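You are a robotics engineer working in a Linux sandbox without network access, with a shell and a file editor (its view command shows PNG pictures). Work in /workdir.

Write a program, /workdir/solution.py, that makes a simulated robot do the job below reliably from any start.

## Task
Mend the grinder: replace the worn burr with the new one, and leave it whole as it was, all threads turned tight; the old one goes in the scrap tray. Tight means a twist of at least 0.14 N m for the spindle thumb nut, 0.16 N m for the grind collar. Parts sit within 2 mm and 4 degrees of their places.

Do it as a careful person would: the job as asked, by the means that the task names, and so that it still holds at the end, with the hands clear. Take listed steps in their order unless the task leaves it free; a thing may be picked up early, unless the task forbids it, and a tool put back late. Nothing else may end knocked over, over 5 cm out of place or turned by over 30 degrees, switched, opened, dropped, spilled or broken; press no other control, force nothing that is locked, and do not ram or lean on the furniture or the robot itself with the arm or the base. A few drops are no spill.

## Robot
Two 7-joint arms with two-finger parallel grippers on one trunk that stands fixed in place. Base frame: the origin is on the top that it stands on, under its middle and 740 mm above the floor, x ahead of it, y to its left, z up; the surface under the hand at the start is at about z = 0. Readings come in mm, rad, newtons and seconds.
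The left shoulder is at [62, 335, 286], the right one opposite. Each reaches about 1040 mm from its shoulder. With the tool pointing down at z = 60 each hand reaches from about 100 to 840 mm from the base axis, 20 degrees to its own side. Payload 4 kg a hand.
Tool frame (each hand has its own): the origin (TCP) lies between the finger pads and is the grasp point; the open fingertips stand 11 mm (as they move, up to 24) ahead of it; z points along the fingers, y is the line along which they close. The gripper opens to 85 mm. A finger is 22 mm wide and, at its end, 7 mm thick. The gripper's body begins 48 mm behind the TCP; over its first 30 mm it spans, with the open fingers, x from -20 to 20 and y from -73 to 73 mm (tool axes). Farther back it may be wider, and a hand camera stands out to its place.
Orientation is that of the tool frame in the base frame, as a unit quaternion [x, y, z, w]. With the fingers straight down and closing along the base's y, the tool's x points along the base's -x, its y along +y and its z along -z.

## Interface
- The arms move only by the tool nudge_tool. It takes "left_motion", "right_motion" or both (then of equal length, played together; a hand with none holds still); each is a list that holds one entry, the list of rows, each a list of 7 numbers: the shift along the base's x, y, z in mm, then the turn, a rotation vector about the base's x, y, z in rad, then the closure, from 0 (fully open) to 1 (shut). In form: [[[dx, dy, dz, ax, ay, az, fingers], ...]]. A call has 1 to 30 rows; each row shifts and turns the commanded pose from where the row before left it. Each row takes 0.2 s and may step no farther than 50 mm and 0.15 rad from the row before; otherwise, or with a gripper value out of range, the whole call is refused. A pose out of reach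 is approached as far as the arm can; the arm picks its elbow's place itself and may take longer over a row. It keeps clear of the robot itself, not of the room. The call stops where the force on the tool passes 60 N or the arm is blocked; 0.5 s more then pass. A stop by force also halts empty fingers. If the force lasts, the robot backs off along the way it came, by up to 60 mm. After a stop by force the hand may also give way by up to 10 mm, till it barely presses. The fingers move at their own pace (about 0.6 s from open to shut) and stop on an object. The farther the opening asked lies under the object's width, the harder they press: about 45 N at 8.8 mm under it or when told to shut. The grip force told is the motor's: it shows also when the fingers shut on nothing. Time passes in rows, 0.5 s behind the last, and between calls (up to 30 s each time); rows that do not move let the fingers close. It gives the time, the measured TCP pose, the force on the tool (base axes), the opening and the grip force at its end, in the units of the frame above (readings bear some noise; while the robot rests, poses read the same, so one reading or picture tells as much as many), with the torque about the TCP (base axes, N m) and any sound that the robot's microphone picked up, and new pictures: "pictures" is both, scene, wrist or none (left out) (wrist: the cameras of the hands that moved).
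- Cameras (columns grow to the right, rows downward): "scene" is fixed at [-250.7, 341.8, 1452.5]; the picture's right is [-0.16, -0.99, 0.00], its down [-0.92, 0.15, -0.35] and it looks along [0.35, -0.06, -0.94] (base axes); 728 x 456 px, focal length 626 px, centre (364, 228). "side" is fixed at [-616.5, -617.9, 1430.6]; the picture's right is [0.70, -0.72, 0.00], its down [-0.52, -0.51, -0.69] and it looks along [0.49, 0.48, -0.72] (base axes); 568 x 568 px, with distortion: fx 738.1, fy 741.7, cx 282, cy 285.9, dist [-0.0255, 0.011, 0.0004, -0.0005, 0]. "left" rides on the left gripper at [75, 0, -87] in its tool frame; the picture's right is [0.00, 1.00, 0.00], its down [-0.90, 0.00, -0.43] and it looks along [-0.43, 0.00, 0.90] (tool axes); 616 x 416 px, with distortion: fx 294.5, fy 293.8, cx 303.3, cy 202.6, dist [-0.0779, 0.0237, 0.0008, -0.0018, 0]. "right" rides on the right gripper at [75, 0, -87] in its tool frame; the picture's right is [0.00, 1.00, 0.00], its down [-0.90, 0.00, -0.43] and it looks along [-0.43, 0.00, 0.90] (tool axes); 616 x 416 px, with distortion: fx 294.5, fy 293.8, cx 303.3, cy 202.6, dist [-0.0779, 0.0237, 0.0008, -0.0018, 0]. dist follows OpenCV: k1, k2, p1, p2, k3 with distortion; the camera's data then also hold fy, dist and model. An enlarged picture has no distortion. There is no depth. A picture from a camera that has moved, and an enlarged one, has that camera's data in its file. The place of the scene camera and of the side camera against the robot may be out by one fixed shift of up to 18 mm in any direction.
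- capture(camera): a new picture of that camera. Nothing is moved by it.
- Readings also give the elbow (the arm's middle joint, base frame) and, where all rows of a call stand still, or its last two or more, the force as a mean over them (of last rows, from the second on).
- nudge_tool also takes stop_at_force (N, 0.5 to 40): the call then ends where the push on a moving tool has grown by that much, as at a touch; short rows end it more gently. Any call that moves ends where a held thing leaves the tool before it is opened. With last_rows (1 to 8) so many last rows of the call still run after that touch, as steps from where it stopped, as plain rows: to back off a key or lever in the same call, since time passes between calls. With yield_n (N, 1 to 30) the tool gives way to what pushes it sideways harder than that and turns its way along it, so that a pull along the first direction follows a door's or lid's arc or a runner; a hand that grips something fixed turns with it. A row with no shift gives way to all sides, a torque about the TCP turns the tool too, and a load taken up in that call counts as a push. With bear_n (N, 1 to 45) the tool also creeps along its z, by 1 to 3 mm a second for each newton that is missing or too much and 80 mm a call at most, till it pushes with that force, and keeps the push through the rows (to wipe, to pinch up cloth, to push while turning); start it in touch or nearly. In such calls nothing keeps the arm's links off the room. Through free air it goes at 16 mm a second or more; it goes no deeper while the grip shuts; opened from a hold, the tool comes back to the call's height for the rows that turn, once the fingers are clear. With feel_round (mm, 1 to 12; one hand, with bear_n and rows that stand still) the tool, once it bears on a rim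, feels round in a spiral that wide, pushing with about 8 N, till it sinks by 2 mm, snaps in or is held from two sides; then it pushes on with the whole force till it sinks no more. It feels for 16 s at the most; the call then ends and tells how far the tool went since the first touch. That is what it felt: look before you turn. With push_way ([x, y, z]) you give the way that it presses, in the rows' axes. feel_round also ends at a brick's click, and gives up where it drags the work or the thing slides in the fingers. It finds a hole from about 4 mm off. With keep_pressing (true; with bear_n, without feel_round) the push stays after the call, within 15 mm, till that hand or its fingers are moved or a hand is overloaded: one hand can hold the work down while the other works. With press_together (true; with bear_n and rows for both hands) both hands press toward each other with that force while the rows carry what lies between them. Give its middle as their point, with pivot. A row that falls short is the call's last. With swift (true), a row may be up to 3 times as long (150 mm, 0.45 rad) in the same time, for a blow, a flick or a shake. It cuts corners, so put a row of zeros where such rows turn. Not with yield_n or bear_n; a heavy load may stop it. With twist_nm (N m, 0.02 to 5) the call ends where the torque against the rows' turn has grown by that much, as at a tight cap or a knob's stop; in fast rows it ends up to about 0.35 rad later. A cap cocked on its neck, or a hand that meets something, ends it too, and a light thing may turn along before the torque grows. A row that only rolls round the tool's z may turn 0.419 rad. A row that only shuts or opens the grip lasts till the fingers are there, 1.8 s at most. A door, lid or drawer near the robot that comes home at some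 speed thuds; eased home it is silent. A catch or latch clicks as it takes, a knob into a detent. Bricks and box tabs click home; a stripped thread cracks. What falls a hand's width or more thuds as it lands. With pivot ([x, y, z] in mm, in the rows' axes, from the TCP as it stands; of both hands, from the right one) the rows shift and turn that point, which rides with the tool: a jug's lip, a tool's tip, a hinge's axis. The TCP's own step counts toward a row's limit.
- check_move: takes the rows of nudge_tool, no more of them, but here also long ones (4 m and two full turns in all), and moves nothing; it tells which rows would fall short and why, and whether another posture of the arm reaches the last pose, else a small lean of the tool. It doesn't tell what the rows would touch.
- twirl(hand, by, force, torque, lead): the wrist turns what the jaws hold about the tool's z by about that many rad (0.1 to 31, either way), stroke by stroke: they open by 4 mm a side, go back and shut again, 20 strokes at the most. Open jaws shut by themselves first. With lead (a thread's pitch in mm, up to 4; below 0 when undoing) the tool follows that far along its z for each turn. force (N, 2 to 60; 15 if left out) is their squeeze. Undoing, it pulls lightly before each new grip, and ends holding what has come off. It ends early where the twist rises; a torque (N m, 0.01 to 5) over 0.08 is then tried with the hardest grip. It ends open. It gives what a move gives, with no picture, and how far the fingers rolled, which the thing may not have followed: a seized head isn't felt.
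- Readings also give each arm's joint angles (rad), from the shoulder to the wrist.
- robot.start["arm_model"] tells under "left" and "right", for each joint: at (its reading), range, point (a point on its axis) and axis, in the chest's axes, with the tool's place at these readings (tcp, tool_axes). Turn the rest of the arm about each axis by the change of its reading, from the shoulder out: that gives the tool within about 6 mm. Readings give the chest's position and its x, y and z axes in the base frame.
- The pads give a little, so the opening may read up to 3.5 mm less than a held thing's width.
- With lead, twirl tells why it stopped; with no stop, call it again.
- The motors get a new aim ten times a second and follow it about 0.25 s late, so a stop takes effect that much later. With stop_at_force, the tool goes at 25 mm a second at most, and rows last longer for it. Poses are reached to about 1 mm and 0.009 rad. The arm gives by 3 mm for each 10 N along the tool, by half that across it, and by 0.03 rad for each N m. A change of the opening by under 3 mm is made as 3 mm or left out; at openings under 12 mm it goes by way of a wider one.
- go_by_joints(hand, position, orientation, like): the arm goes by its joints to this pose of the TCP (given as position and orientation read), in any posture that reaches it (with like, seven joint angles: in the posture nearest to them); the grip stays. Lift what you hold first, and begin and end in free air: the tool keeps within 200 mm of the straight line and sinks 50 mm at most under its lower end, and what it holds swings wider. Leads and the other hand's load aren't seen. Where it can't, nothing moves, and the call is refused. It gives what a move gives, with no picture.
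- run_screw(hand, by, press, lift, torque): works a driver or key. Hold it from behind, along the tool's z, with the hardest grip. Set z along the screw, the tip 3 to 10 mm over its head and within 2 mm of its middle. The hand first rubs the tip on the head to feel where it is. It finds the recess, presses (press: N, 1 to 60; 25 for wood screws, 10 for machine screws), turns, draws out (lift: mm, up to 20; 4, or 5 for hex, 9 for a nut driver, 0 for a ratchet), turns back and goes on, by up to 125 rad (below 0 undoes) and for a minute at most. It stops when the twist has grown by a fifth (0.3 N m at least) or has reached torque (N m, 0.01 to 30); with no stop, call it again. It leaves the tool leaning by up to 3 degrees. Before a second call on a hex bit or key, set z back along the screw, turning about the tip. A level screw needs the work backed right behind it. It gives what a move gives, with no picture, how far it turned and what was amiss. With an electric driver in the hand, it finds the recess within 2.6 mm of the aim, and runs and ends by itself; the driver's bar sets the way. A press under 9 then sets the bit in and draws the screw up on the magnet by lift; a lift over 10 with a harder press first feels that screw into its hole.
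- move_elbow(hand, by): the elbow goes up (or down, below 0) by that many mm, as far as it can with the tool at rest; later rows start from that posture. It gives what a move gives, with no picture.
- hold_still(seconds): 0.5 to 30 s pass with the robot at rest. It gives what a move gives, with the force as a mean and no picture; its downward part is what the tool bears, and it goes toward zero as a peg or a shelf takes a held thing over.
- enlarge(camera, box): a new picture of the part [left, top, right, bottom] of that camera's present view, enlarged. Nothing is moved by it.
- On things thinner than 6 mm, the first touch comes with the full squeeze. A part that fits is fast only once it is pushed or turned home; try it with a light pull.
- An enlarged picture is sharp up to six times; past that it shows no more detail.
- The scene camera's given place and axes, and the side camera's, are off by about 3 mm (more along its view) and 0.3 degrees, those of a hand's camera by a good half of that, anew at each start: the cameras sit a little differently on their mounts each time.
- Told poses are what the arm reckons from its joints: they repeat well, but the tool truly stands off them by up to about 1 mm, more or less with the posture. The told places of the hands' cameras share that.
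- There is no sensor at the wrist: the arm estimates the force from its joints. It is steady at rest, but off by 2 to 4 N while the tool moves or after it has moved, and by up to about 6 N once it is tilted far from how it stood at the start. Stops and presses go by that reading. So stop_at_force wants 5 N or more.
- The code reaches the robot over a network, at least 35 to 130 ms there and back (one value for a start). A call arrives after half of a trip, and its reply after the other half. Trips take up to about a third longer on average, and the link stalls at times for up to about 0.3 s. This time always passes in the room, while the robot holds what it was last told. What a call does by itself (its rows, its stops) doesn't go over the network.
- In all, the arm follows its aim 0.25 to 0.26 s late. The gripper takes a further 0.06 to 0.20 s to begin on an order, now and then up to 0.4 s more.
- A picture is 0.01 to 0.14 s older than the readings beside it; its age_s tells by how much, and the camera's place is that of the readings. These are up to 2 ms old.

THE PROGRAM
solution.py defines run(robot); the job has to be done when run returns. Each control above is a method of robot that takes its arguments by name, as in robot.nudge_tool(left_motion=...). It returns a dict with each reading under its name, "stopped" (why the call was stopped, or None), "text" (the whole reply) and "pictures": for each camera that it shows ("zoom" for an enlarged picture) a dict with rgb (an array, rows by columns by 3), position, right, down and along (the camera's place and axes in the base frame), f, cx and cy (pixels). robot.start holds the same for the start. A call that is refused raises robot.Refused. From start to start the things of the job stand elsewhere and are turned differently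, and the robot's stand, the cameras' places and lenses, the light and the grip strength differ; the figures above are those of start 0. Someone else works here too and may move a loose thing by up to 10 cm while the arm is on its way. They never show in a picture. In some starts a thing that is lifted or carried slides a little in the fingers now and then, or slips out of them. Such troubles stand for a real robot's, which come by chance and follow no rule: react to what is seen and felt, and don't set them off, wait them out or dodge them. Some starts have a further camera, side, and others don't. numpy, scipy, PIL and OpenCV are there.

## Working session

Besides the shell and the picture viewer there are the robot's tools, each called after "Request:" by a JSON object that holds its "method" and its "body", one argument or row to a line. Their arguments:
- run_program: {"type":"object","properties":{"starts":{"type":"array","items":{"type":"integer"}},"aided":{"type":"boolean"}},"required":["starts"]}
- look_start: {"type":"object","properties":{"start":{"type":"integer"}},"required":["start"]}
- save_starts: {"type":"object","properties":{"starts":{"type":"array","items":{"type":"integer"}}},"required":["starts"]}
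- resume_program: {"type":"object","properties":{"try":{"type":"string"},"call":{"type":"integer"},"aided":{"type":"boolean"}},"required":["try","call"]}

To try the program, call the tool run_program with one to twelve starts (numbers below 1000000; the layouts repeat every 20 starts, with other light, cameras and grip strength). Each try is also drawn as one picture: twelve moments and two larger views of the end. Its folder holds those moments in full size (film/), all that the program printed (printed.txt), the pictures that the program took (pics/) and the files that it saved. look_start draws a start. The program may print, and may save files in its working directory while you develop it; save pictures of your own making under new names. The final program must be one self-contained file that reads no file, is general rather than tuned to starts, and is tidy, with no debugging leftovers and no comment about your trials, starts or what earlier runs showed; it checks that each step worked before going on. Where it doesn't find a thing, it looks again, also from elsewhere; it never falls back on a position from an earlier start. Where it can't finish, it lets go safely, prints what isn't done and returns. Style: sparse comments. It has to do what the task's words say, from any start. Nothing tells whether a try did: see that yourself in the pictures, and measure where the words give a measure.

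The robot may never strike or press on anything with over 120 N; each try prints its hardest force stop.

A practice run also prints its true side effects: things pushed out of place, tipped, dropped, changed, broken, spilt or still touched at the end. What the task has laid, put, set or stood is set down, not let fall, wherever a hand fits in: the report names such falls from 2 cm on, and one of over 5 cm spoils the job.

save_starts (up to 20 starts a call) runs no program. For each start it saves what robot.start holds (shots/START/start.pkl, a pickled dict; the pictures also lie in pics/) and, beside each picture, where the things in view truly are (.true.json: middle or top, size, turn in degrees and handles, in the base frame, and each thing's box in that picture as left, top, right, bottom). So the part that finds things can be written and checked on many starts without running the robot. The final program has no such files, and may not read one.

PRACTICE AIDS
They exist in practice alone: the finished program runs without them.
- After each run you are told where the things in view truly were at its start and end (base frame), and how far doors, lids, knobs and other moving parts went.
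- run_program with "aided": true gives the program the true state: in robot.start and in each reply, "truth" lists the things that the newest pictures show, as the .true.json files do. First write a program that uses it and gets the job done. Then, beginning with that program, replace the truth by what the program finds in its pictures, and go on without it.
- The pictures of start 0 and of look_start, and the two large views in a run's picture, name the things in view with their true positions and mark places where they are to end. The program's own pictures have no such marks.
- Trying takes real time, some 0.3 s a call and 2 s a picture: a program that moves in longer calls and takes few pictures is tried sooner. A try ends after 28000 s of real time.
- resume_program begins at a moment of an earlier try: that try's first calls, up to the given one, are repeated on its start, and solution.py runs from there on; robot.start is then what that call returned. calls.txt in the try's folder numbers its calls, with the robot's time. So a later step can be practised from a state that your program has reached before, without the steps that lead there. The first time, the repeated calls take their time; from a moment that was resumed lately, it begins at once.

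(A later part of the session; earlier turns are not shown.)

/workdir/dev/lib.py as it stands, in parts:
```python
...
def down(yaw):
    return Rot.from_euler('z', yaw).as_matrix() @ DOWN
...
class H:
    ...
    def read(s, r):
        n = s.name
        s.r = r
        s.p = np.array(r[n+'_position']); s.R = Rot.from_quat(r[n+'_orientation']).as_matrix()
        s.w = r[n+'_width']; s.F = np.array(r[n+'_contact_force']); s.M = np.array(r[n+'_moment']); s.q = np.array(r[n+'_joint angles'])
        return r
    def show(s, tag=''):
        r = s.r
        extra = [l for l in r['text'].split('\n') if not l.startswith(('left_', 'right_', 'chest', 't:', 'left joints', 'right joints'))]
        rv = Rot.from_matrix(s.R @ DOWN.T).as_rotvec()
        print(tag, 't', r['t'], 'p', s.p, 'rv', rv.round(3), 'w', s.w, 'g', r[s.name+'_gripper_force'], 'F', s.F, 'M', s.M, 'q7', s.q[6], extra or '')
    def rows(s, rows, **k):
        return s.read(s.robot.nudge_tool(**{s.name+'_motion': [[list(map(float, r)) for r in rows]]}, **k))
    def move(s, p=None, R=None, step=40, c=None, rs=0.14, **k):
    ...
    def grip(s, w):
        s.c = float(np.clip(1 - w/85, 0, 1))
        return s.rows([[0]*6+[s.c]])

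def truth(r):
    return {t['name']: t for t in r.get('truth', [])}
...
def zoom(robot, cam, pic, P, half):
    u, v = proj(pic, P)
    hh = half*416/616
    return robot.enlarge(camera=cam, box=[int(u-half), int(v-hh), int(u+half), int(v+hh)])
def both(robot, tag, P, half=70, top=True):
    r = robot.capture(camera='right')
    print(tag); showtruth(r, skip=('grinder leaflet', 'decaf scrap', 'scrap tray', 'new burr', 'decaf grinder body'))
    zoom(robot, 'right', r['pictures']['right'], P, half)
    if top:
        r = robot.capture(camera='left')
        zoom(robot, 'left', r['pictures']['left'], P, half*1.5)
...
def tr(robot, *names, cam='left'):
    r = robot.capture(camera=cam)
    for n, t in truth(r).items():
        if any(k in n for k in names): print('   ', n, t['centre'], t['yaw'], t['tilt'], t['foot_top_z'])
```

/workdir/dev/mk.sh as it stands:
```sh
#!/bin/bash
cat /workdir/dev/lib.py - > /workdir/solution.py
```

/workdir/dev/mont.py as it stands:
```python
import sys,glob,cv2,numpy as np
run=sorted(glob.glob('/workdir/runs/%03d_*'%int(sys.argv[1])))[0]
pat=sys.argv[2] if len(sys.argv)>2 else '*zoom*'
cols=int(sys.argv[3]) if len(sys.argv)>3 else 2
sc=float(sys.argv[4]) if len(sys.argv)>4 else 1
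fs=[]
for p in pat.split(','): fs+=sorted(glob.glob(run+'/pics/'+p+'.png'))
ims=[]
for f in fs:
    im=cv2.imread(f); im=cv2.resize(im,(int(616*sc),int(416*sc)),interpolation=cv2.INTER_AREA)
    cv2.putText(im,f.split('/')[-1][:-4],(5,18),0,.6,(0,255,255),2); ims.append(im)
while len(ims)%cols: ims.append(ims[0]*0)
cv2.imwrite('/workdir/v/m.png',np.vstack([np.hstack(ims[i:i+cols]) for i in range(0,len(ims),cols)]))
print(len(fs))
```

```bash
cd /workdir; dev/mk.sh <<'E'
import time
def run(robot):
    L, Rr = H(robot, 'left', 1-30/85), H(robot, 'right')
    t0=time.time()
    L.rows([[0,0,0,0,0,0.4,L.c]]*9); L.show('back')
    for k in range(10):
        L.grip(12); L.show('grip')
        L.rows([[0,0,-0.078,0,0,-0.3927,L.c]]*10, twist_nm=0.4); L.show('stroke'); 
        if L.r['stopped']: break
        L.grip(30); L.rows([[0,0,0,0,0,0.3927,L.c]]*10)
    tr(robot,'nut'); print(time.time()-t0)
    L.rows([[0]*6+[L.c]]*3); L.show('rest')
    L.grip(30); L.rows([[0,0,0,0,0,0.3927,L.c]]*4+[[0]*6+[L.c]]*2); L.show('free'); L.grip(0); L.show('grip')
    for k in range(18):
        L.rows([[0,0,0,0,0,-0.04,L.c]]+[[0]*6+[L.c]]*2); L.show('tight')
        if k%3==2: tr(robot,'nut')
    print(time.time()-t0)
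E
```

```text
(no output)
```

Request:
{"method": "resume_program", "body": {
  "try": "012_start14",
  "call": 215,
  "aided": true
}}

```text
start 14: the program ran to its end; ended at 580 s after 70 calls; force stops 0; side effects: decaf nut is still touched; picture: runs/014_start14/film.png
truly, at the start (base frame, mm): new burr middle [226.0, -18.0, 11.0], turned -80.0 degrees; amber bean hopper middle [294.0, 134.0, 179.0], turned -90.0 degrees; timber hopper lid middle [294.0, 134.0, 215.0], turned -90.0 degrees; grind collar middle [294.0, 134.0, 139.0], turned -90.0 degrees; decaf scrap top [303.0, -156.0, 4.0], turned -90.0 degrees; scrap tray middle [303.0, -156.0, 13.0], turned -90.0 degrees; decaf grinder body middle [272.0, 134.0, 79.0], turned -90.0 degrees
truly, at the end (base frame, mm): new burr middle [294.0, 134.0, 137.0], turned -84.0 degrees; outer burr ring middle [491.0, 29.0, 14.0], turned -90.0 degrees; amber bean hopper middle [489.0, 113.0, 28.0], turned -90.0 degrees; timber hopper lid middle [420.0, 20.0, 14.0], turned -90.0 degrees; spindle thumb nut middle [294.0, 134.0, 155.0], turned 74.0 degrees; grind collar middle [491.0, 199.0, 18.0], turned -154.0 degrees; worn burr middle [303.0, -155.0, 15.0], turned -90.0 degrees; decaf scrap top [303.0, -156.0, 4.0], turned -90.0 degrees; decaf grinder body middle [272.0, 134.0, 79.0], turned -90.0 degrees; scrap tray middle [303.0, -156.0, 13.0], turned -90.0 degrees; grinder leaflet middle [438.0, 483.0, 133.0], turned -88.0 degrees
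.6 g 40.3 F [-0.3 -1.9  1.2] M [0.29 0.37 0.09] q7 -1.698 
tight t 561.7 p [294.3 134.1 171.3] rv [-0.013 -0.009 -1.215] w 19.6 g 39.3 F [ 1.4 -2.7  0.3] M [0.46 0.47 0.12] q7 -1.67 
    spindle thumb nut [294.0, 134.0, 155.0] 91.0 0 [148.0, 163.0]
tight t 563.0 p [294.3 134.1 171.3] rv [-0.013 -0.009 -1.257] w 19.6 g 39.9 F [-1.  -2.7  1.3] M [0.32 0.07 0.19] q7 -1.641 
tight t 564.2 p [294.3 134.1 171.3] rv [-0.013 -0.006 -1.291] w 19.6 g 39.9 F [ 1.5 -0.8 -0.6] M [0.05 0.53 0.2 ] q7 -1.614 
tight t 565.3 p [294.3 134.  171.3] rv [-0.013 -0.006 -1.333] w 19.6 g 39.6 F [ 1.3  0.  -0.3] M [0.04 0.34 0.2 ] q7 -1.585 
    spindle thumb nut [294.0, 134.0, 155.0] 85.0 0 [148.0, 163.0]
tight t 566.6 p [294.3 134.  171.3] rv [-0.013 -0.004 -1.371] w 19.6 g 40.3 F [ 0.2 -0.7 -1. ] M [-0.01  0.1   0.32] q7 -1.557 
tight t 567.8 p [294.3 134.  171.3] rv [-0.015 -0.007 -1.412] w 19.6 g 39.6 F [ 1.1 -1.7 -0.9] M [-0.01  0.11  0.23] q7 -1.525 
tight t 569.0 p [294.3 134.  171.3] rv [-0.015 -0.004 -1.452] w 20.1 g 39.5 F [ 0.9 -2.2 -0.4] M [ 0.19 -0.09  0.24] q7 -1.497 
    spindle thumb nut [294.0, 134.0, 155.0] 78.0 0 [148.0, 163.0]
tight t 570.2 p [294.3 134.  171.3] rv [-0.015 -0.004 -1.49 ] w 20.1 g 39.6 F [ 0.6 -2.4 -1. ] M [ 0.18 -0.1   0.3 ] q7 -1.471 
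tight t 571.4 p [294.4 133.9 171.3] rv [-0.015 -0.004 -1.528] w 20.1 g 39.9 F [-1.6 -2.   0.1] M [ 0.1  -0.07  0.26] q7 -1.443 
tight t 572.6 p [294.3 133.7 171.4] rv [-0.016 -0.004 -1.574] w 20.1 g 40.2 F [-0.5 -1.6  0.1] M [ 0.04 -0.04  0.16] q7 -1.412 
    spindle thumb nut [294.0, 134.0, 155.0] 75.0 0 [148.0, 163.0]
tight t 573.9 p [294.3 133.7 171.4] rv [-0.013 -0.004 -1.61 ] w 20.4 g 39.7 F [-0.1 -2.1  1. ] M [0.17 0.05 0.17] q7 -1.386 
tight t 575.0 p [294.2 133.7 171.4] rv [-0.011 -0.004 -1.651] w 20.4 g 40.2 F [-0.8 -0.8  1.9] M [ 0.03 -0.02  0.23] q7 -1.356 
tight t 576.2 p [294.2 133.7 171.3] rv [-0.011 -0.002 -1.697] w 20.7 g 40.4 F [-0.3 -1.8  0.9] M [0.22 0.2  0.  ] q7 -1.326 
    spindle thumb nut [294.0, 134.0, 155.0] 74.0 0 [148.0, 163.0]
tight t 577.5 p [294.2 133.7 171.3] rv [-0.011 -0.002 -1.734] w 20.7 g 40.2 F [-0.2 -1.1 -0.3] M [0.19 0.22 0.09] q7 -1.302 
tight t 578.6 p [294.2 133.6 171.2] rv [-0.009 -0.002 -1.776] w 20.7 g 39.8 F [ 0.4 -1.3 -0.8] M [-0.04  0.33  0.13] q7 -1.272 
tight t 579.8 p [294.2 133.6 171.2] rv [-0.012  0.002 -1.819] w 20.7 g 39.5 F [ 1.5 -0.6 -0.1] M [ 0.02  0.35 -0.1 ] q7 -1.243 
    spindle thumb nut [294.0, 134.0, 155.0] 74.0 0 [148.0, 163.0]
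266.28753662109375
```

```bash
cd /workdir; tail -1 runs/014*/calls.txt;  grep -v ^tight runs/014*/printed.txt | cut -c1-200 | head -26;  grep ^tight runs/014*/printed.txt | head -6
```

```text
285 579.9 s capture
back t 457.2 p [293.5 133.3 181.6] rv [-0.011  0.008 -2.671] w 29.6 g 0.0 F [ 1.5 -1.1 -0.6] M [ 0.16  0.27 -0.27] q7 -0.716 
grip t 458.4 p [294.9 134.1 181.5] rv [-0.011  0.008 -2.671] w 20.7 g 33.0 F [ 4.1  0.1 -0.5] M [ 0.04  0.31 -0.23] q7 -0.71 
stroke t 463.0 p [293.5 134.3 180.6] rv [-0.01  -0.008 -0.325] w 20.7 g 33.1 F [-5.4 -1.9  0. ] M [ 0.17  0.03 -0.14] q7 1.773 
grip t 469.4 p [293.7 133.5 180.9] rv [-0.014  0.005 -2.671] w 20.7 g 34.7 F [ 1.1 -3.2 -0.4] M [ 0.04  0.32 -0.02] q7 -0.815 
stroke t 473.0 p [294.6 134.  179.8] rv [-0.008 -0.01  -0.321] w 20.7 g 35.5 F [-0.3 -0.8 -1.7] M [ 0.    0.29 -0.15] q7 1.838 
grip t 478.7 p [293.9 133.8 179.9] rv [-0.011  0.008 -2.671] w 20.7 g 35.6 F [ 2.3 -1.6 -0.8] M [ 0.22  0.25 -0.17] q7 -0.86 
stroke t 482.3 p [294.3 133.9 178.8] rv [-0.006 -0.01  -0.323] w 20.7 g 35.3 F [-1.2 -1.9 -0.2] M [ 0.11  0.14 -0.14] q7 1.758 
grip t 487.8 p [294.5 133.9 178.8] rv [-0.014  0.005 -2.673] w 20.7 g 35.3 F [ 0.5 -2.1 -0.5] M [0.21 0.14 0.01] q7 -0.806 
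stroke t 491.4 p [293.9 134.1 177.7] rv [-0.008 -0.006 -0.321] w 20.7 g 35.0 F [-2.1 -1.7 -2.4] M [ 0.21  0.02 -0.09] q7 1.824 
grip t 497.5 p [294.4 133.7 178.1] rv [-0.011  0.005 -2.675] w 20.7 g 35.8 F [ 0.  -1.2  3. ] M [ 0.24  0.1  -0.07] q7 -0.773 
stroke t 500.9 p [293.9 134.  177.1] rv [-0.008 -0.012 -0.323] w 20.7 g 35.5 F [-0.1 -0.5  3. ] M [ 0.11  0.23 -0.11] q7 1.655 
grip t 507.1 p [294.2 133.8 176.1] rv [-0.011  0.003 -2.675] w 20.7 g 32.1 F [ 0.1 -1.9 -2.1] M [ 0.25  0.02 -0.2 ] q7 -0.841 
stroke t 510.6 p [294.2 134.  175.2] rv [-0.008 -0.012 -0.325] w 20.7 g 31.5 F [-0.4 -1.7  0.8] M [ 0.2   0.27 -0.06] q7 1.714 
grip t 516.3 p [294.8 133.8 175.9] rv [-0.014  0.008 -2.671] w 20.7 g 32.1 F [ 4.3 -0.3  1.3] M [ 0.12  0.23 -0.17] q7 -0.86 
stroke t 519.8 p [293.6 134.3 175.1] rv [-0.008 -0.006 -0.327] w 20.4 g 31.9 F [-1.9  0.5 -0.1] M [ 0.05  0.39 -0.11] q7 1.759 
grip t 525.7 p [293.9 133.9 174.7] rv [-0.011  0.005 -2.675] w 20.4 g 31.8 F [ 0.5 -3.1 -0.9] M [ 0.21 -0.21 -0.17] q7 -0.796 
stroke t 529.2 p [294.4 133.8 174. ] rv [-0.006 -0.006 -0.315] w 20.4 g 31.0 F [-0.2 -1.3 -0.6] M [0.1  0.36 0.14] q7 1.768 
grip t 534.9 p [293.9 133.8 173.4] rv [-0.011  0.005 -2.673] w 20.4 g 32.1 F [ 1.9 -1.7 -1.7] M [0.08 0.31 0.12] q7 -0.843 
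stroke t 538.4 p [294.7 134.  174.5] rv [-0.01  -0.01  -0.311] w 20.1 g 30.7 F [-1.1  0.2  3.6] M [-0.07  0.14  0.26] q7 1.78 
grip t 544.4 p [294.2 133.9 172.8] rv [-0.011  0.011 -2.671] w 20.1 g 31.3 F [ 0.  -1.5  0.7] M [0.06 0.04 0.22] q7 -0.812 
stroke t 547.9 p [294.8 133.8 173.6] rv [-0.01  -0.008 -0.311] w 19.6 g 31.3 F [-1.2 -1.1  5.2] M [0.43 0.02 0.21] q7 1.754 
    spindle thumb nut [294.0, 134.0, 156.0] 98.0 0 [148.0, 163.0]
174.2774531841278
rest t 554.1 p [293.8 134.2 171.4] rv [-0.014  0.003 -2.677] w 29.6 g 0.1 F [ 0.7 -0.1 -0.5] M [ 0.11  0.13 -0.15] q7 -0.756 
free t 557.0 p [294.2 134.1 171.2] rv [-0.015 -0.006 -1.103] w 29.6 g 0.2 F [ 1.  -1.3 -0.2] M [ 0.2   0.17 -0.09] q7 -1.752 
grip t 558.2 p [294.3 134.1 171.2] rv [-0.015 -0.006 -1.101] w 19.6 g 39.6 F [ 1.  -1.8  1. ] M [0.3  0.32 0.01] q7 -1.754 
tight t 559.4 p [294.3 134.1 171.2] rv [-0.013 -0.006 -1.134] w 19.6 g 39.9 F [-0.4 -1.3 -0.6] M [ 0.18 -0.19  0.1 ] q7 -1.73 
tight t 560.5 p [294.3 134.1 171.2] rv [-0.013 -0.006 -1.177] w 19.6 g 40.3 F [-0.3 -1.9  1.2] M [0.29 0.37 0.09] q7 -1.698 
tight t 561.7 p [294.3 134.1 171.3] rv [-0.013 -0.009 -1.215] w 19.6 g 39.3 F [ 1.4 -2.7  0.3] M [0.46 0.47 0.12] q7 -1.67 
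tight t 563.0 p [294.3 134.1 171.3] rv [-0.013 -0.009 -1.257] w 19.6 g 39.9 F [-1.  -2.7  1.3] M [0.32 0.07 0.19] q7 -1.641 
tight t 564.2 p [294.3 134.1 171.3] rv [-0.013 -0.006 -1.291] w 19.6 g 39.9 F [ 1.5 -0.8 -0.6] M [0.05 0.53 0.2 ] q7 -1.614 
tight t 565.3 p [294.3 134.  171.3] rv [-0.013 -0.006 -1.333] w 19.6 g 39.6 F [ 1.3  0.  -0.3] M [0.04 0.34 0.2 ] q7 -1.585 
```

```bash
cd /workdir
python3 - <<'E'
import pickle,numpy as np,cv2
def project(p,P):
    d=P-p['position']; z=d@p['along']; x=d@p['right']/z; y=d@p['down']/z
    if 'dist' in p:
        k=p['dist']; r2=x*x+y*y; f=1+k[0]*r2+k[1]*r2*r2
        x,y=x*f+2*k[2]*x*y+k[3]*(r2+2*x*x), y*f+k[2]*(r2+2*y*y)+2*k[3]*x*y
    return np.stack([p['cx']+p['f']*x,p['cy']+p.get('fy',p['f'])*y],-1)
xs=np.arange(950,-400,-5.); ys=np.arange(950,-850,-5.)
X,Y=np.meshgrid(xs,ys,indexing='ij'); P=np.stack([X,Y,0*X],-1)
out=[]
for s in range(20):
    d=pickle.load(open(f'shots/{s}/start.pkl','rb'))
    res=np.zeros(X.shape+(3,),np.uint8); done=np.zeros(X.shape,bool)
    for c in ['side','scene','left','right']:
        p=d['pictures'][c]; uv=project(p,P).astype(np.float32)
        im=cv2.remap(p['rgb'],uv[...,0],uv[...,1],1).astype(float)
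        g=(im[...,1]>1.12*im[...,0])&(im[...,1]>1.08*im[...,2])
        if c=='side': res=im.astype(np.uint8)
        res[g]=im[g]
    for (x,y) in [(0,0),(62,335),(62,-335)]: cv2.circle(res,(int((950-y)/5),int((950-x)/5)),9,(0,0,255),1)
    for n in ('left','right'):
        for k,col in (('_position',(255,255,0)),('_elbow',(255,0,255))):
            x,y,z=d[n+k]; cv2.circle(res,(int((950-y)/5),int((950-x)/5)),4,col,-1)
    cv2.putText(res,str(s),(5,25),0,.8,(255,255,0),2)
    out.append(res)
cv2.imwrite('v/top.png',np.vstack([np.hstack(out[i:i+5]) for i in range(0,20,5)])[...,::-1])
E
```

```text
(no output)
```

View /workdir/v/top.png

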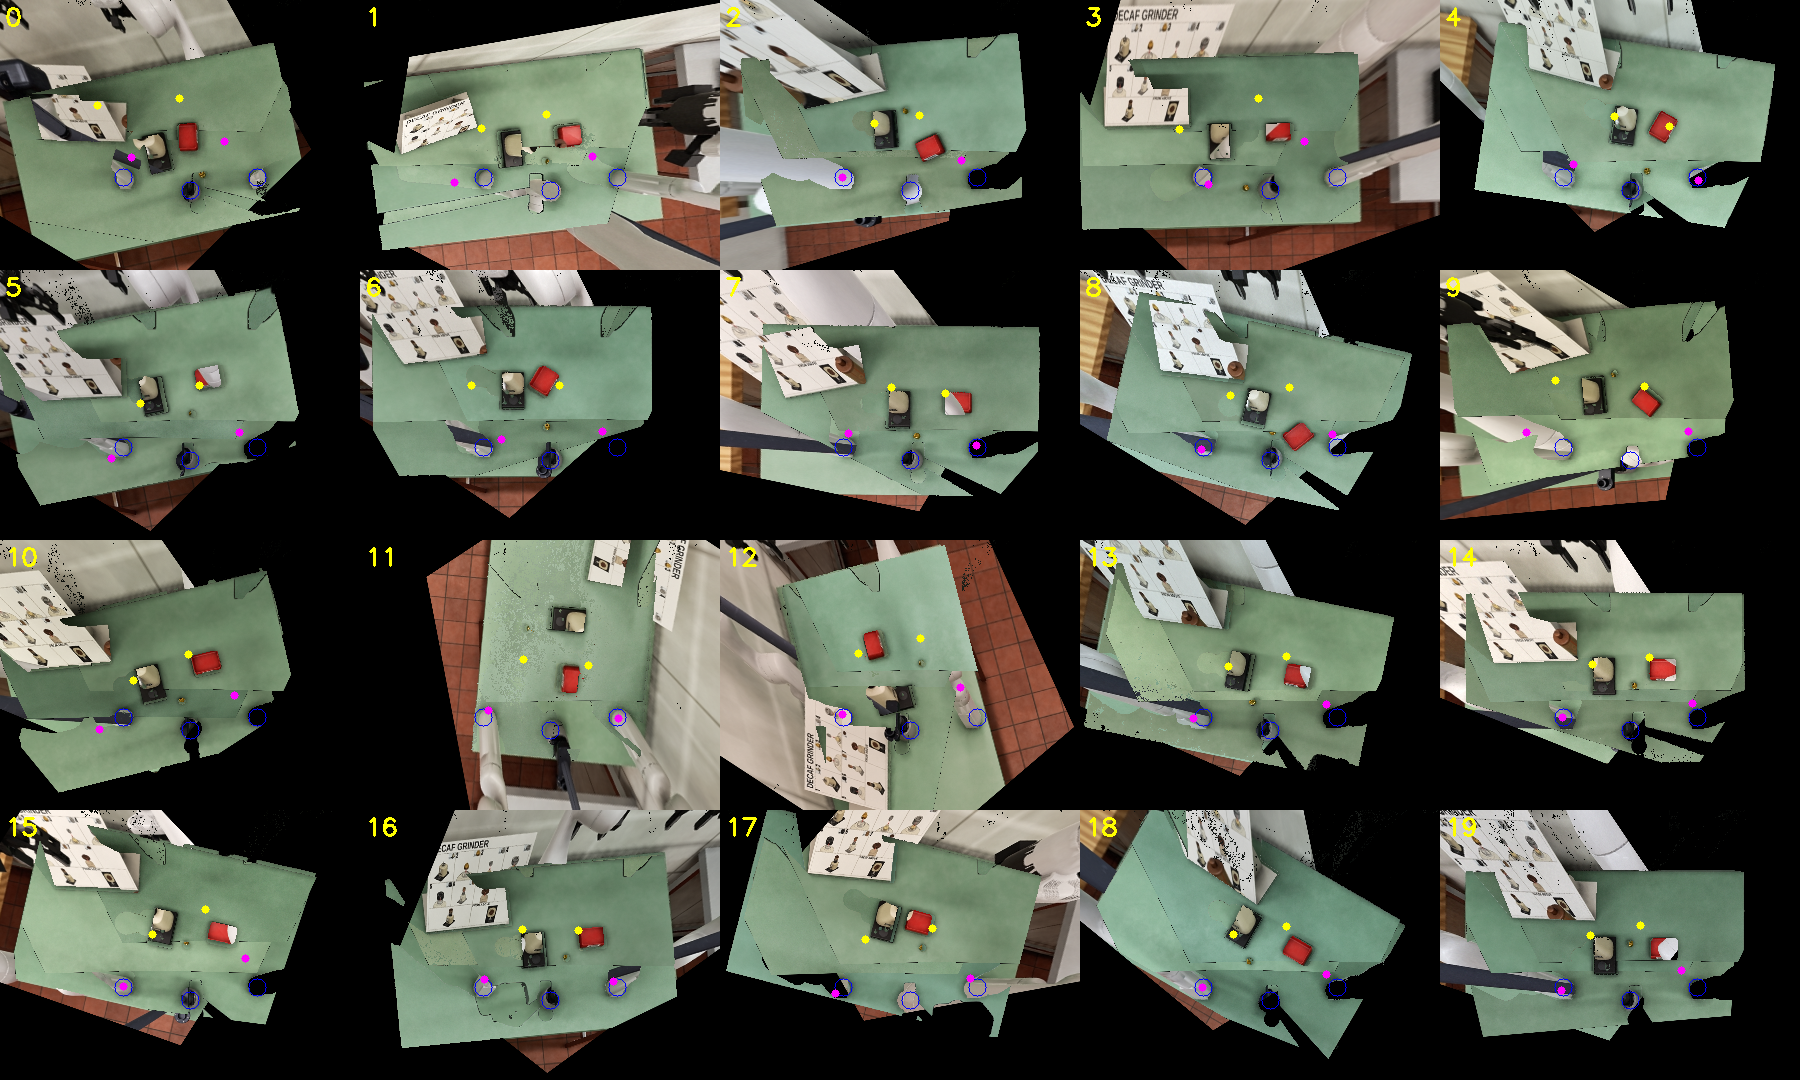

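```bash
cd /workdir; dev/mk.sh <<'E'
import time
def run(robot):
    t0 = time.time()
    L, A = H(robot, 'left'), H(robot, 'right')
    T = truth(robot.start)
    G = np.array(T['timber hopper lid']['centre'][:2]); B = np.array(T['new burr']['centre'][:2])
    S = np.array([62, -335.])
    L.move([400 if G[0] < 160 else 300, 500 if G[0] > 160 else 400, 500]); print('L', L.p, L.r['left_elbow'], L.q)
    al = np.arctan2(*(G-S)[::-1]); y0 = al - np.pi
    def look(P, z, yaw, off=45):
        R = down(yaw)
        return np.array([P[0], P[1], z]) - off*R[:, 0], R
    def show(tag): print(tag, A.r['t'], A.p, 'yaw %.2f' % np.arctan2(-A.R[1, 0], -A.R[0, 0]), 'q', A.q, 'el', A.r['right_elbow'], A.r['stopped'] or '')
    p, R = look(G, 290, y0)
    A.move((A.p+p)/2+[0,0,20], down(y0/2)); A.move(p, R); show('look')
    r = robot.capture(camera='right'); zoom(robot, 'right', r['pictures']['right'], [*G, 213], 80)
    A.move([*G, 290], R); show('over')
    for a, n, k in ((0.39, 4, {}), (-0.39, 8, {}), (1.17, 3, dict(swift=True)), (0.39, 3, {}), (-0.39, 13, {}), (0.39, 13, {}), (-0.39, 7, {})):
        try:
            A.rows([[0, 0, 0, 0, 0, a, 0]]*n, **k); show('roll %g' % (a*n))
            if n in (4, 8):
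                r = robot.capture(camera='right'); zoom(robot, 'right', r['pictures']['right'], [*G, 213], 80)
        except robot.Refused as e: print(e)
    for yaw in (y0-1.5, y0, y0+1.5):
        R = down(yaw)
        rows = [[*(np.array([*B, 290])-A.p), *Rot.from_matrix(R @ A.R.T).as_rotvec(), 0.5], [0, 0, -263, 0, 0, 0, 0.5]]
        print(robot.check_move(right_motion=[[list(map(float, r)) for r in rows]])['text'])
    robot.capture(camera='scene')
    print('real', time.time()-t0)
E
```

```text
(no output)
```

Request:
{"method": "run_program", "body": {
  "starts": [20,23,31,32,24,27],
  "aided": true
}}

```text
start 20: the program ran to its end; ended at 26 s after 21 calls; force stops 0; side effects: none; picture: runs/015_start20/film.png
truly, at the start (base frame, mm): new burr middle [86.0, -58.0, 11.0], turned 42.0 degrees; amber bean hopper middle [212.0, 174.0, 179.0], turned -78.0 degrees; timber hopper lid middle [212.0, 174.0, 215.0], turned -78.0 degrees; grind collar middle [212.0, 174.0, 139.0], turned -78.0 degrees; decaf scrap top [268.0, 15.0, 4.0], turned 2.0 degrees; grinder leaflet middle [352.0, 534.0, 133.0], turned -91.0 degrees; scrap tray middle [268.0, 15.0, 13.0], turned 2.0 degrees; decaf grinder body middle [190.0, 170.0, 79.0], turned -78.0 degrees
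truly, at the end (base frame, mm): new burr middle [86.0, -58.0, 11.0], turned 42.0 degrees; amber bean hopper middle [212.0, 174.0, 179.0], turned -78.0 degrees; timber hopper lid middle [212.0, 174.0, 215.0], turned -78.0 degrees; grind collar middle [212.0, 174.0, 139.0], turned -78.0 degrees; decaf scrap top [268.0, 15.0, 4.0], turned 2.0 degrees; decaf grinder body middle [190.0, 170.0, 79.0], turned -78.0 degrees; scrap tray middle [268.0, 15.0, 13.0], turned 2.0 degrees; grinder leaflet middle [352.0, 534.0, 133.0], turned -91.0 degrees
L [299.8 499.3 499.8] [47.0, 342.1, 706.0] [ 0.314 -0.051  0.883  1.271  0.037  1.902 -2.562]
look 6.0 [199.6 131.4 289.1] yaw -1.86 q [ 1.403  0.428  0.206  1.372 -0.089  1.347  0.082] el [94.9, -157.9, 668.0] 
over 7.1 [212.4 173.6 289.6] yaw -1.86 q [ 1.382  0.539  0.197  1.19  -0.103  1.424  0.084] el [106.1, -118.1, 645.8] 
roll 1.56 8.9 [213.1 173.8 290.2] yaw -0.30 q [ 0.798  0.735 -1.03   1.157  0.607  1.553  1.148] el [260.2, -137.0, 602.1] 
roll -3.12 11.9 [212.2 173.8 290.3] yaw 2.87 q [ 1.864  0.766  1.278  1.216 -0.73   1.628 -1.021] el [-16.1, -44.1, 584.9] 
row 1 steps farther than a row can; nothing moved
roll 1.17 13.6 [212.4 173.9 290.8] yaw -2.25 q [ 1.468  0.545  0.349  1.192 -0.18   1.433 -0.246] el [87.9, -112.0, 645.2] 
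roll -5.07 17.4 [212.1 173.7 290.1] yaw 0.75 q [ 1.888  0.855  1.454  1.208 -0.857  1.726 -3.058] el [-30.0, -20.9, 557.0] 
roll 5.07 22.4 [212.8 173.7 289.9] yaw -0.46 q [ 0.761  0.789 -1.171  1.162  0.712  1.595  0.913] el [279.9, -133.9, 586.9] 
roll -2.73 25.6 [213.6 173.2 289.9] yaw 3.10 q [ 1.777  0.667  1.011  1.213 -0.557  1.538 -0.904] el [13.9, -69.0, 612.9] 
every row is in reach
right hand would fall short: row 2 (row 2: the arm would meet the robot's body; short by 32.0 mm and 0.0 rad; no clear posture reaches the last pose from here; it does with the tool turned by [0.157, 0.506, 0.0] rad about the base axes)
right hand would fall short: row 2 (row 2: the arm would meet the robot's body; short by 25.0 mm and 0.0 rad; no clear posture reaches the last pose from here; it does with the tool turned by [-0.105, 0.244, 0.0] rad about the base axes)
real 40.08814787864685

start 23: the program ran to its end; ended at 28 s after 21 calls; force stops 0; side effects: none; picture: runs/015_start23/film.png
truly, at the start (base frame, mm): new burr middle [6.0, 111.0, 11.0], turned 68.0 degrees; amber bean hopper middle [267.0, 247.0, 179.0], turned -88.0 degrees; timber hopper lid middle [267.0, 247.0, 215.0], turned -88.0 degrees; grind collar middle [267.0, 247.0, 139.0], turned -88.0 degrees; decaf scrap top [286.0, -43.0, 4.0], turned -88.0 degrees; decaf grinder body middle [244.0, 246.0, 79.0], turned -88.0 degrees; scrap tray middle [286.0, -43.0, 13.0], turned -88.0 degrees; grinder leaflet middle [408.0, 607.0, 133.0], turned -88.0 degrees
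truly, at the end (base frame, mm): new burr middle [6.0, 111.0, 11.0], turned 68.0 degrees; amber bean hopper middle [267.0, 247.0, 179.0], turned -88.0 degrees; timber hopper lid middle [267.0, 247.0, 215.0], turned -88.0 degrees; grind collar middle [267.0, 247.0, 139.0], turned -88.0 degrees; decaf scrap top [286.0, -43.0, 4.0], turned -88.0 degrees; decaf grinder body middle [244.0, 246.0, 79.0], turned -88.0 degrees; scrap tray middle [286.0, -43.0, 13.0], turned -88.0 degrees; grinder leaflet middle [408.0, 607.0, 133.0], turned -88.0 degrees
L [299.7 500.3 500.7] [54.0, 333.1, 706.8] [-0.394 -0.014  0.223  1.25   0.002  1.906 -2.522]
look 5.6 [251.4 205.  289.8] yaw -1.90 q [ 1.384  0.654  0.344  1.002 -0.209  1.513  0.147] el [113.9, -76.9, 618.0] 
over 6.8 [268.  247.3 290.3] yaw -1.91 q [ 1.335  0.796  0.332  0.728 -0.234  1.644  0.113] el [136.0, -37.1, 579.1] 
roll 1.56 8.7 [266.6 247.3 289.8] yaw -0.35 q [ 1.009  0.867 -0.717  0.714  0.534  1.679  1.335] el [236.0, -64.2, 560.7] 
roll -3.12 12.5 [267.1 246.7 289.6] yaw 2.81 q [ 1.403  0.813  0.539  0.733 -0.386  1.667 -1.382] el [118.1, -26.9, 572.0] 
row 1 steps farther than a row can; nothing moved
roll 1.17 14.4 [267.3 246.5 290.4] yaw -2.30 q [ 1.11   0.819 -0.363  0.709  0.269  1.649 -0.503] el [200.9, -59.0, 575.0] 
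roll -5.07 19.3 [267.  245.8 289.4] yaw 0.83 q [ 1.604  1.131  1.822  0.768 -1.422  2.049 -3.058] el [60.9, 54.0, 458.9] 
roll 5.07 24.4 [267.5 246.  289.2] yaw -0.38 q [ 0.988  0.876 -0.782  0.726  0.581  1.682  1.281] el [242.0, -66.2, 559.1] 
roll -2.73 27.4 [267.5 245.9 289.4] yaw -3.12 q [ 1.428  0.822  0.623  0.74  -0.447  1.677 -1.004] el [110.9, -22.9, 569.9] 
every row is in reach
every row is in reach
every row is in reach
real 37.998366594314575

start 31: the program ran to its end; ended at 31 s after 21 calls; force stops 0; side effects: none; picture: runs/015_start31/film.png
truly, at the start (base frame, mm): new burr middle [509.0, 121.0, 11.0], turned -140.0 degrees; amber bean hopper middle [550.0, -103.0, 179.0], turned 175.0 degrees; timber hopper lid middle [550.0, -103.0, 215.0], turned 175.0 degrees; grind collar middle [550.0, -103.0, 139.0], turned 175.0 degrees; decaf scrap top [260.0, -86.0, 4.0], turned 175.0 degrees; decaf grinder body middle [552.0, -81.0, 79.0], turned 175.0 degrees; scrap tray middle [260.0, -86.0, 13.0], turned 175.0 degrees
truly, at the end (base frame, mm): new burr middle [509.0, 121.0, 11.0], turned -140.0 degrees; amber bean hopper middle [550.0, -103.0, 179.0], turned 175.0 degrees; timber hopper lid middle [550.0, -103.0, 215.0], turned 175.0 degrees; grind collar middle [550.0, -103.0, 139.0], turned 175.0 degrees; decaf scrap top [260.0, -86.0, 4.0], turned 175.0 degrees; decaf grinder body middle [552.0, -81.0, 79.0], turned 175.0 degrees; scrap tray middle [260.0, -86.0, 13.0], turned 175.0 degrees
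L [301.6 493.8 497.3] [25.0, 522.0, 658.9] [ 1.347 -0.494  1.084  1.285  0.489  2.051  3.065]
look 9.4 [ 508.6 -122.5  289.9] yaw -2.70 q [ 1.112  0.737  1.365  1.346 -0.714  1.599  0.599] el [196.9, -77.0, 593.8] 
over 10.7 [ 550.6 -103.8  290. ] yaw -2.69 q [ 0.988  0.817  1.314  1.15  -0.791  1.684  0.555] el [240.1, -75.8, 569.0] 
roll 1.56 12.5 [ 550.3 -103.3  290.6] yaw -1.13 q [ 0.471  0.571  0.073  1.127 -0.037  1.443  1.609] el [265.1, -231.9, 639.7] 
roll -3.12 16.5 [ 550.4 -103.5  289.8] yaw 2.03 q [ 0.958  0.749  1.157  1.159 -0.677  1.609 -1.073] el [235.0, -97.1, 589.9] 
row 1 steps farther than a row can; nothing moved
roll 1.17 18.6 [ 550.6 -103.1  290.6] yaw -3.08 q [ 0.548  0.574  0.223  1.127 -0.12   1.45  -0.284] el [259.1, -215.2, 638.0] 
roll -5.07 22.6 [ 549.8 -104.4  289.7] yaw -0.25 q [ 0.993  1.133  1.934  1.161 -1.271  2.049 -3.063] el [281.1, -16.1, 458.9] 
roll 5.07 27.5 [ 549.5 -103.6  289. ] yaw -1.45 q [-0.054  0.819 -1.175  1.107  0.742  1.623  0.771] el [361.9, -356.0, 578.0] 
roll -2.73 30.3 [ 549.9 -104.1  290. ] yaw 2.10 q [ 0.908  0.698  1.002  1.15  -0.571  1.566 -1.075] el [236.0, -119.1, 603.9] 
every row is in reach
every row is in reach
every row is in reach
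real 44.06371068954468

start 32: the program ran to its end; ended at 30 s after 21 calls; force stops 0; side effects: none; picture: runs/015_start32/film.png
truly, at the start (base frame, mm): new burr middle [337.0, -59.0, 11.0], turned 134.0 degrees; amber bean hopper middle [144.0, 83.0, 179.0], turned 15.0 degrees; timber hopper lid middle [144.0, 83.0, 215.0], turned 15.0 degrees; grind collar middle [144.0, 83.0, 139.0], turned 15.0 degrees; decaf scrap top [422.0, 167.0, 4.0], turned 15.0 degrees; decaf grinder body middle [150.0, 62.0, 79.0], turned 15.0 degrees
truly, at the end (base frame, mm): new burr middle [337.0, -59.0, 11.0], turned 134.0 degrees; amber bean hopper middle [144.0, 83.0, 179.0], turned 15.0 degrees; timber hopper lid middle [144.0, 83.0, 215.0], turned 15.0 degrees; grind collar middle [144.0, 83.0, 139.0], turned 15.0 degrees; decaf scrap top [422.0, 167.0, 4.0], turned 15.0 degrees; decaf grinder body middle [150.0, 62.0, 79.0], turned 15.0 degrees; scrap tray middle [422.0, 167.0, 13.0], turned 15.0 degrees; grinder leaflet middle [-199.0, 187.0, 133.0], turned 0.0 degrees
L [400.  396.9 500.9] [115.1, 445.1, 686.9] [ 1.923 -0.323  1.625  1.134  0.36   1.969  2.991]
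look 6.9 [135.2  38.7 290.1] yaw -1.76 q [ 1.332  0.188 -0.042  1.705  0.009  1.25   0.007] el [83.9, -255.0, 699.0] 
over 8.3 [143.9  83.3 289.4] yaw -1.76 q [ 1.375  0.29   0.012  1.571 -0.005  1.281  0.014] el [89.0, -212.9, 689.0] 
roll 1.56 10.9 [143.8  83.7 289.5] yaw -0.21 q [ 0.621  0.557 -1.215  1.543  0.522  1.41   1.065] el [242.0, -210.9, 646.0] 
roll -3.12 15.0 [144.1  83.7 289.4] yaw 2.96 q [ 2.176  0.476  1.236  1.6   -0.457  1.391 -1.073] el [-44.9, -162.0, 656.8] 
row 1 steps farther than a row can; nothing moved
roll 1.17 17.8 [142.9  82.7 289.8] yaw -2.16 q [ 1.6    0.29   0.305  1.58  -0.086  1.286 -0.3  ] el [62.1, -208.2, 687.8] 
roll -5.07 21.5 [143.5  83.4 289.7] yaw 0.70 q [ 2.253  0.73   1.642  1.599 -0.731  1.6   -3.053] el [-109.9, -101.1, 595.1] 
roll 5.07 26.2 [143.6  83.2 290.2] yaw -0.51 q [ 0.569  0.836 -1.646  1.546  0.834  1.634  0.459] el [326.1, -174.1, 573.2] 
roll -2.73 29.7 [144.6  83.1 290.1] yaw 3.04 q [ 1.688  0.297  0.435  1.585 -0.129  1.286 -1.337] el [51.1, -205.0, 688.0] 
every row is in reach
every row is in reach
every row is in reach
real 42.6910343170166

start 24: the program ran to its end; ended at 28 s after 21 calls; force stops 0; side effects: none; picture: runs/015_start24/film.png
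truly, at the start (base frame, mm): new burr middle [96.0, -75.0, 11.0], turned 89.0 degrees; amber bean hopper middle [343.0, 28.0, 179.0], turned -99.0 degrees; timber hopper lid middle [343.0, 28.0, 215.0], turned -99.0 degrees; grind collar middle [343.0, 28.0, 139.0], turned -99.0 degrees; decaf scrap top [313.0, -157.0, 4.0], turned -30.0 degrees; decaf grinder body middle [321.0, 31.0, 79.0], turned -99.0 degrees; grinder leaflet middle [645.0, 279.0, 133.0], turned -105.0 degrees; scrap tray middle [313.0, -157.0, 13.0], turned -30.0 degrees
truly, at the end (base frame, mm): new burr middle [96.0, -75.0, 11.0], turned 89.0 degrees; amber bean hopper middle [343.0, 28.0, 179.0], turned -99.0 degrees; timber hopper lid middle [343.0, 28.0, 215.0], turned -99.0 degrees; grind collar middle [343.0, 28.0, 139.0], turned -99.0 degrees; decaf scrap top [313.0, -157.0, 4.0], turned -30.0 degrees; decaf grinder body middle [321.0, 31.0, 79.0], turned -99.0 degrees; scrap tray middle [313.0, -157.0, 13.0], turned -30.0 degrees; grinder leaflet middle [645.0, 279.0, 133.0], turned -105.0 degrees
L [301.9 494.9 496.6] [26.0, 524.1, 658.0] [-1.672  0.499 -1.967  1.237  0.522  2.051  3.06 ]
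look 9.6 [315.9  -7.5 290.2] yaw -2.23 q [ 0.817  0.269 -0.099  1.602  0.024  1.269 -0.01 ] el [140.0, -253.1, 692.0] 
over 10.9 [343.8  28.2 290.4] yaw -2.23 q [ 0.834  0.374 -0.098  1.45   0.042  1.319 -0.023] el [167.0, -220.2, 678.0] 
roll 1.56 12.7 [343.4  27.7 289.9] yaw -0.67 q [ 0.204  0.693 -1.311  1.433  0.672  1.511  0.988] el [320.9, -285.9, 612.9] 
roll -3.12 15.7 [342.7  27.9 290.5] yaw 2.49 q [ 1.613  0.548  1.182  1.485 -0.508  1.443 -1.075] el [60.0, -106.2, 641.8] 
row 1 steps farther than a row can; nothing moved
roll 1.17 17.4 [343.4  27.4 290.2] yaw -2.61 q [ 1.061  0.372  0.234  1.457 -0.079  1.325 -0.297] el [140.0, -198.2, 677.0] 
roll -5.07 21.2 [342.8  25.2 288.6] yaw -0.03 q [ 1.602  1.136  2.066  1.494 -1.121  2.051 -3.061] el [63.0, 54.2, 458.0] 
roll 5.07 25.6 [342.9  25.7 289.4] yaw -1.24 q [ 0.187  0.728 -1.379  1.442  0.721  1.538  0.367] el [332.1, -288.9, 604.0] 
roll -2.73 28.1 [343.1  26.1 289.3] yaw 2.31 q [ 1.41   0.429  0.787  1.48  -0.312  1.363 -1.436] el [95.8, -154.0, 666.8] 
every row is in reach
every row is in reach
right hand would fall short: row 1, 2 (row 1: the arm would meet the robot's body; short by 83.0 mm and 0.942 rad; another posture of the arm reaches the last pose)
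real 37.943124771118164

start 27: the program ran to its end; ended at 28 s after 21 calls; force stops 0; side effects: none; picture: runs/015_start27/film.png
truly, at the start (base frame, mm): new burr middle [120.0, -21.0, 11.0], turned 128.0 degrees; amber bean hopper middle [275.0, 60.0, 179.0], turned -91.0 degrees; timber hopper lid middle [275.0, 60.0, 215.0], turned -91.0 degrees; grind collar middle [275.0, 60.0, 139.0], turned -91.0 degrees; decaf scrap top [281.0, -230.0, 4.0], turned -91.0 degrees; decaf grinder body middle [253.0, 61.0, 79.0], turned -91.0 degrees; grinder leaflet middle [442.0, 448.0, 133.0], turned -79.0 degrees; scrap tray middle [281.0, -230.0, 13.0], turned -91.0 degrees
truly, at the end (base frame, mm): new burr middle [120.0, -21.0, 11.0], turned 128.0 degrees; amber bean hopper middle [275.0, 60.0, 179.0], turned -91.0 degrees; timber hopper lid middle [275.0, 60.0, 215.0], turned -91.0 degrees; grind collar middle [275.0, 60.0, 139.0], turned -91.0 degrees; decaf scrap top [281.0, -230.0, 4.0], turned -91.0 degrees; decaf grinder body middle [253.0, 61.0, 79.0], turned -91.0 degrees; scrap tray middle [281.0, -230.0, 13.0], turned -91.0 degrees; grinder leaflet middle [442.0, 448.0, 133.0], turned -79.0 degrees
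L [303.3 493.7 497.1] [27.1, 523.1, 659.0] [-1.667  0.496 -1.96   1.234  0.518  2.051  3.061]
look 10.0 [252.7  19.6 289. ] yaw -2.07 q [ 0.572  0.307 -0.663  1.623  0.204  1.281 -0.195] el [168.0, -269.0, 688.2] 
over 11.0 [275.5  60.6 289.9] yaw -2.06 q [ 0.637  0.422 -0.641  1.468  0.251  1.339 -0.216] el [200.0, -235.0, 671.1] 
roll 1.56 12.9 [275.7  60.7 291.4] yaw -0.50 q [ 0.325  0.75  -1.445  1.461  0.74   1.562  0.915] el [330.9, -250.0, 597.9] 
roll -3.12 15.8 [275.4  60.4 291.6] yaw 2.66 q [ 1.73   0.461  1.021  1.513 -0.389  1.384 -1.168] el [37.9, -139.1, 660.0] 
row 1 steps farther than a row can; nothing moved
roll 1.17 17.5 [276.3  60.  290.5] yaw -2.45 q [ 1.127  0.34   0.091  1.496 -0.028  1.302 -0.34 ] el [124.7, -204.8, 681.9] 
roll -5.07 21.3 [276.2  59.9 290.4] yaw 0.11 q [ 1.78   1.126  2.068  1.511 -1.096  2.047 -3.065] el [-5.0, 47.0, 462.0] 
roll 5.07 25.7 [275.6  59.4 290.5] yaw -1.10 q [ 0.347  0.637 -1.265  1.471  0.607  1.464  0.433] el [294.0, -256.0, 627.9] 
roll -2.73 28.3 [275.8  59.6 291.1] yaw 2.45 q [ 1.662  0.426  0.906  1.515 -0.344  1.363 -1.422] el [52.0, -151.1, 666.8] 
every row is in reach
every row is in reach
right hand would fall short: row 1, 2 (row 1: the arm would meet the robot's body; short by 55.0 mm and 0.942 rad; another posture of the arm reaches the last pose)
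real 40.919816732406616
```

```bash
cd /workdir; ls runs
```

```text
002_start11
003_start14
004_start14
005_start14
006_start14
007_start14
008_start14
009_start14
010_start14
011_start14
012_start14
013_start14
014_start14
015_start20
015_start23
015_start24
015_start27
015_start31
015_start32
```

```bash
cd /workdir
ls runs/015_start20/pics; python3 - <<'E'
import cv2,glob,numpy as np
rows=[]
for s in (20,32,27):
    fs=sorted(glob.glob(f'runs/015_start{s}/pics/*_right.png'))[1:]
    rows.append(np.hstack([cv2.imread(f) for f in fs]))
cv2.imwrite('v/m.png',np.vstack(rows))
E
```

```text
000_left.json
000_left.png
000_right.json
000_right.png
000_scene.json
000_scene.png
000_side.json
000_side.png
005_right.json
005_right.png
006_zoom.json
006_zoom.png
009_right.json
009_right.png
010_zoom.json
010_zoom.png
013_right.json
013_right.png
014_zoom.json
014_zoom.png
025_scene.json
025_scene.png
```

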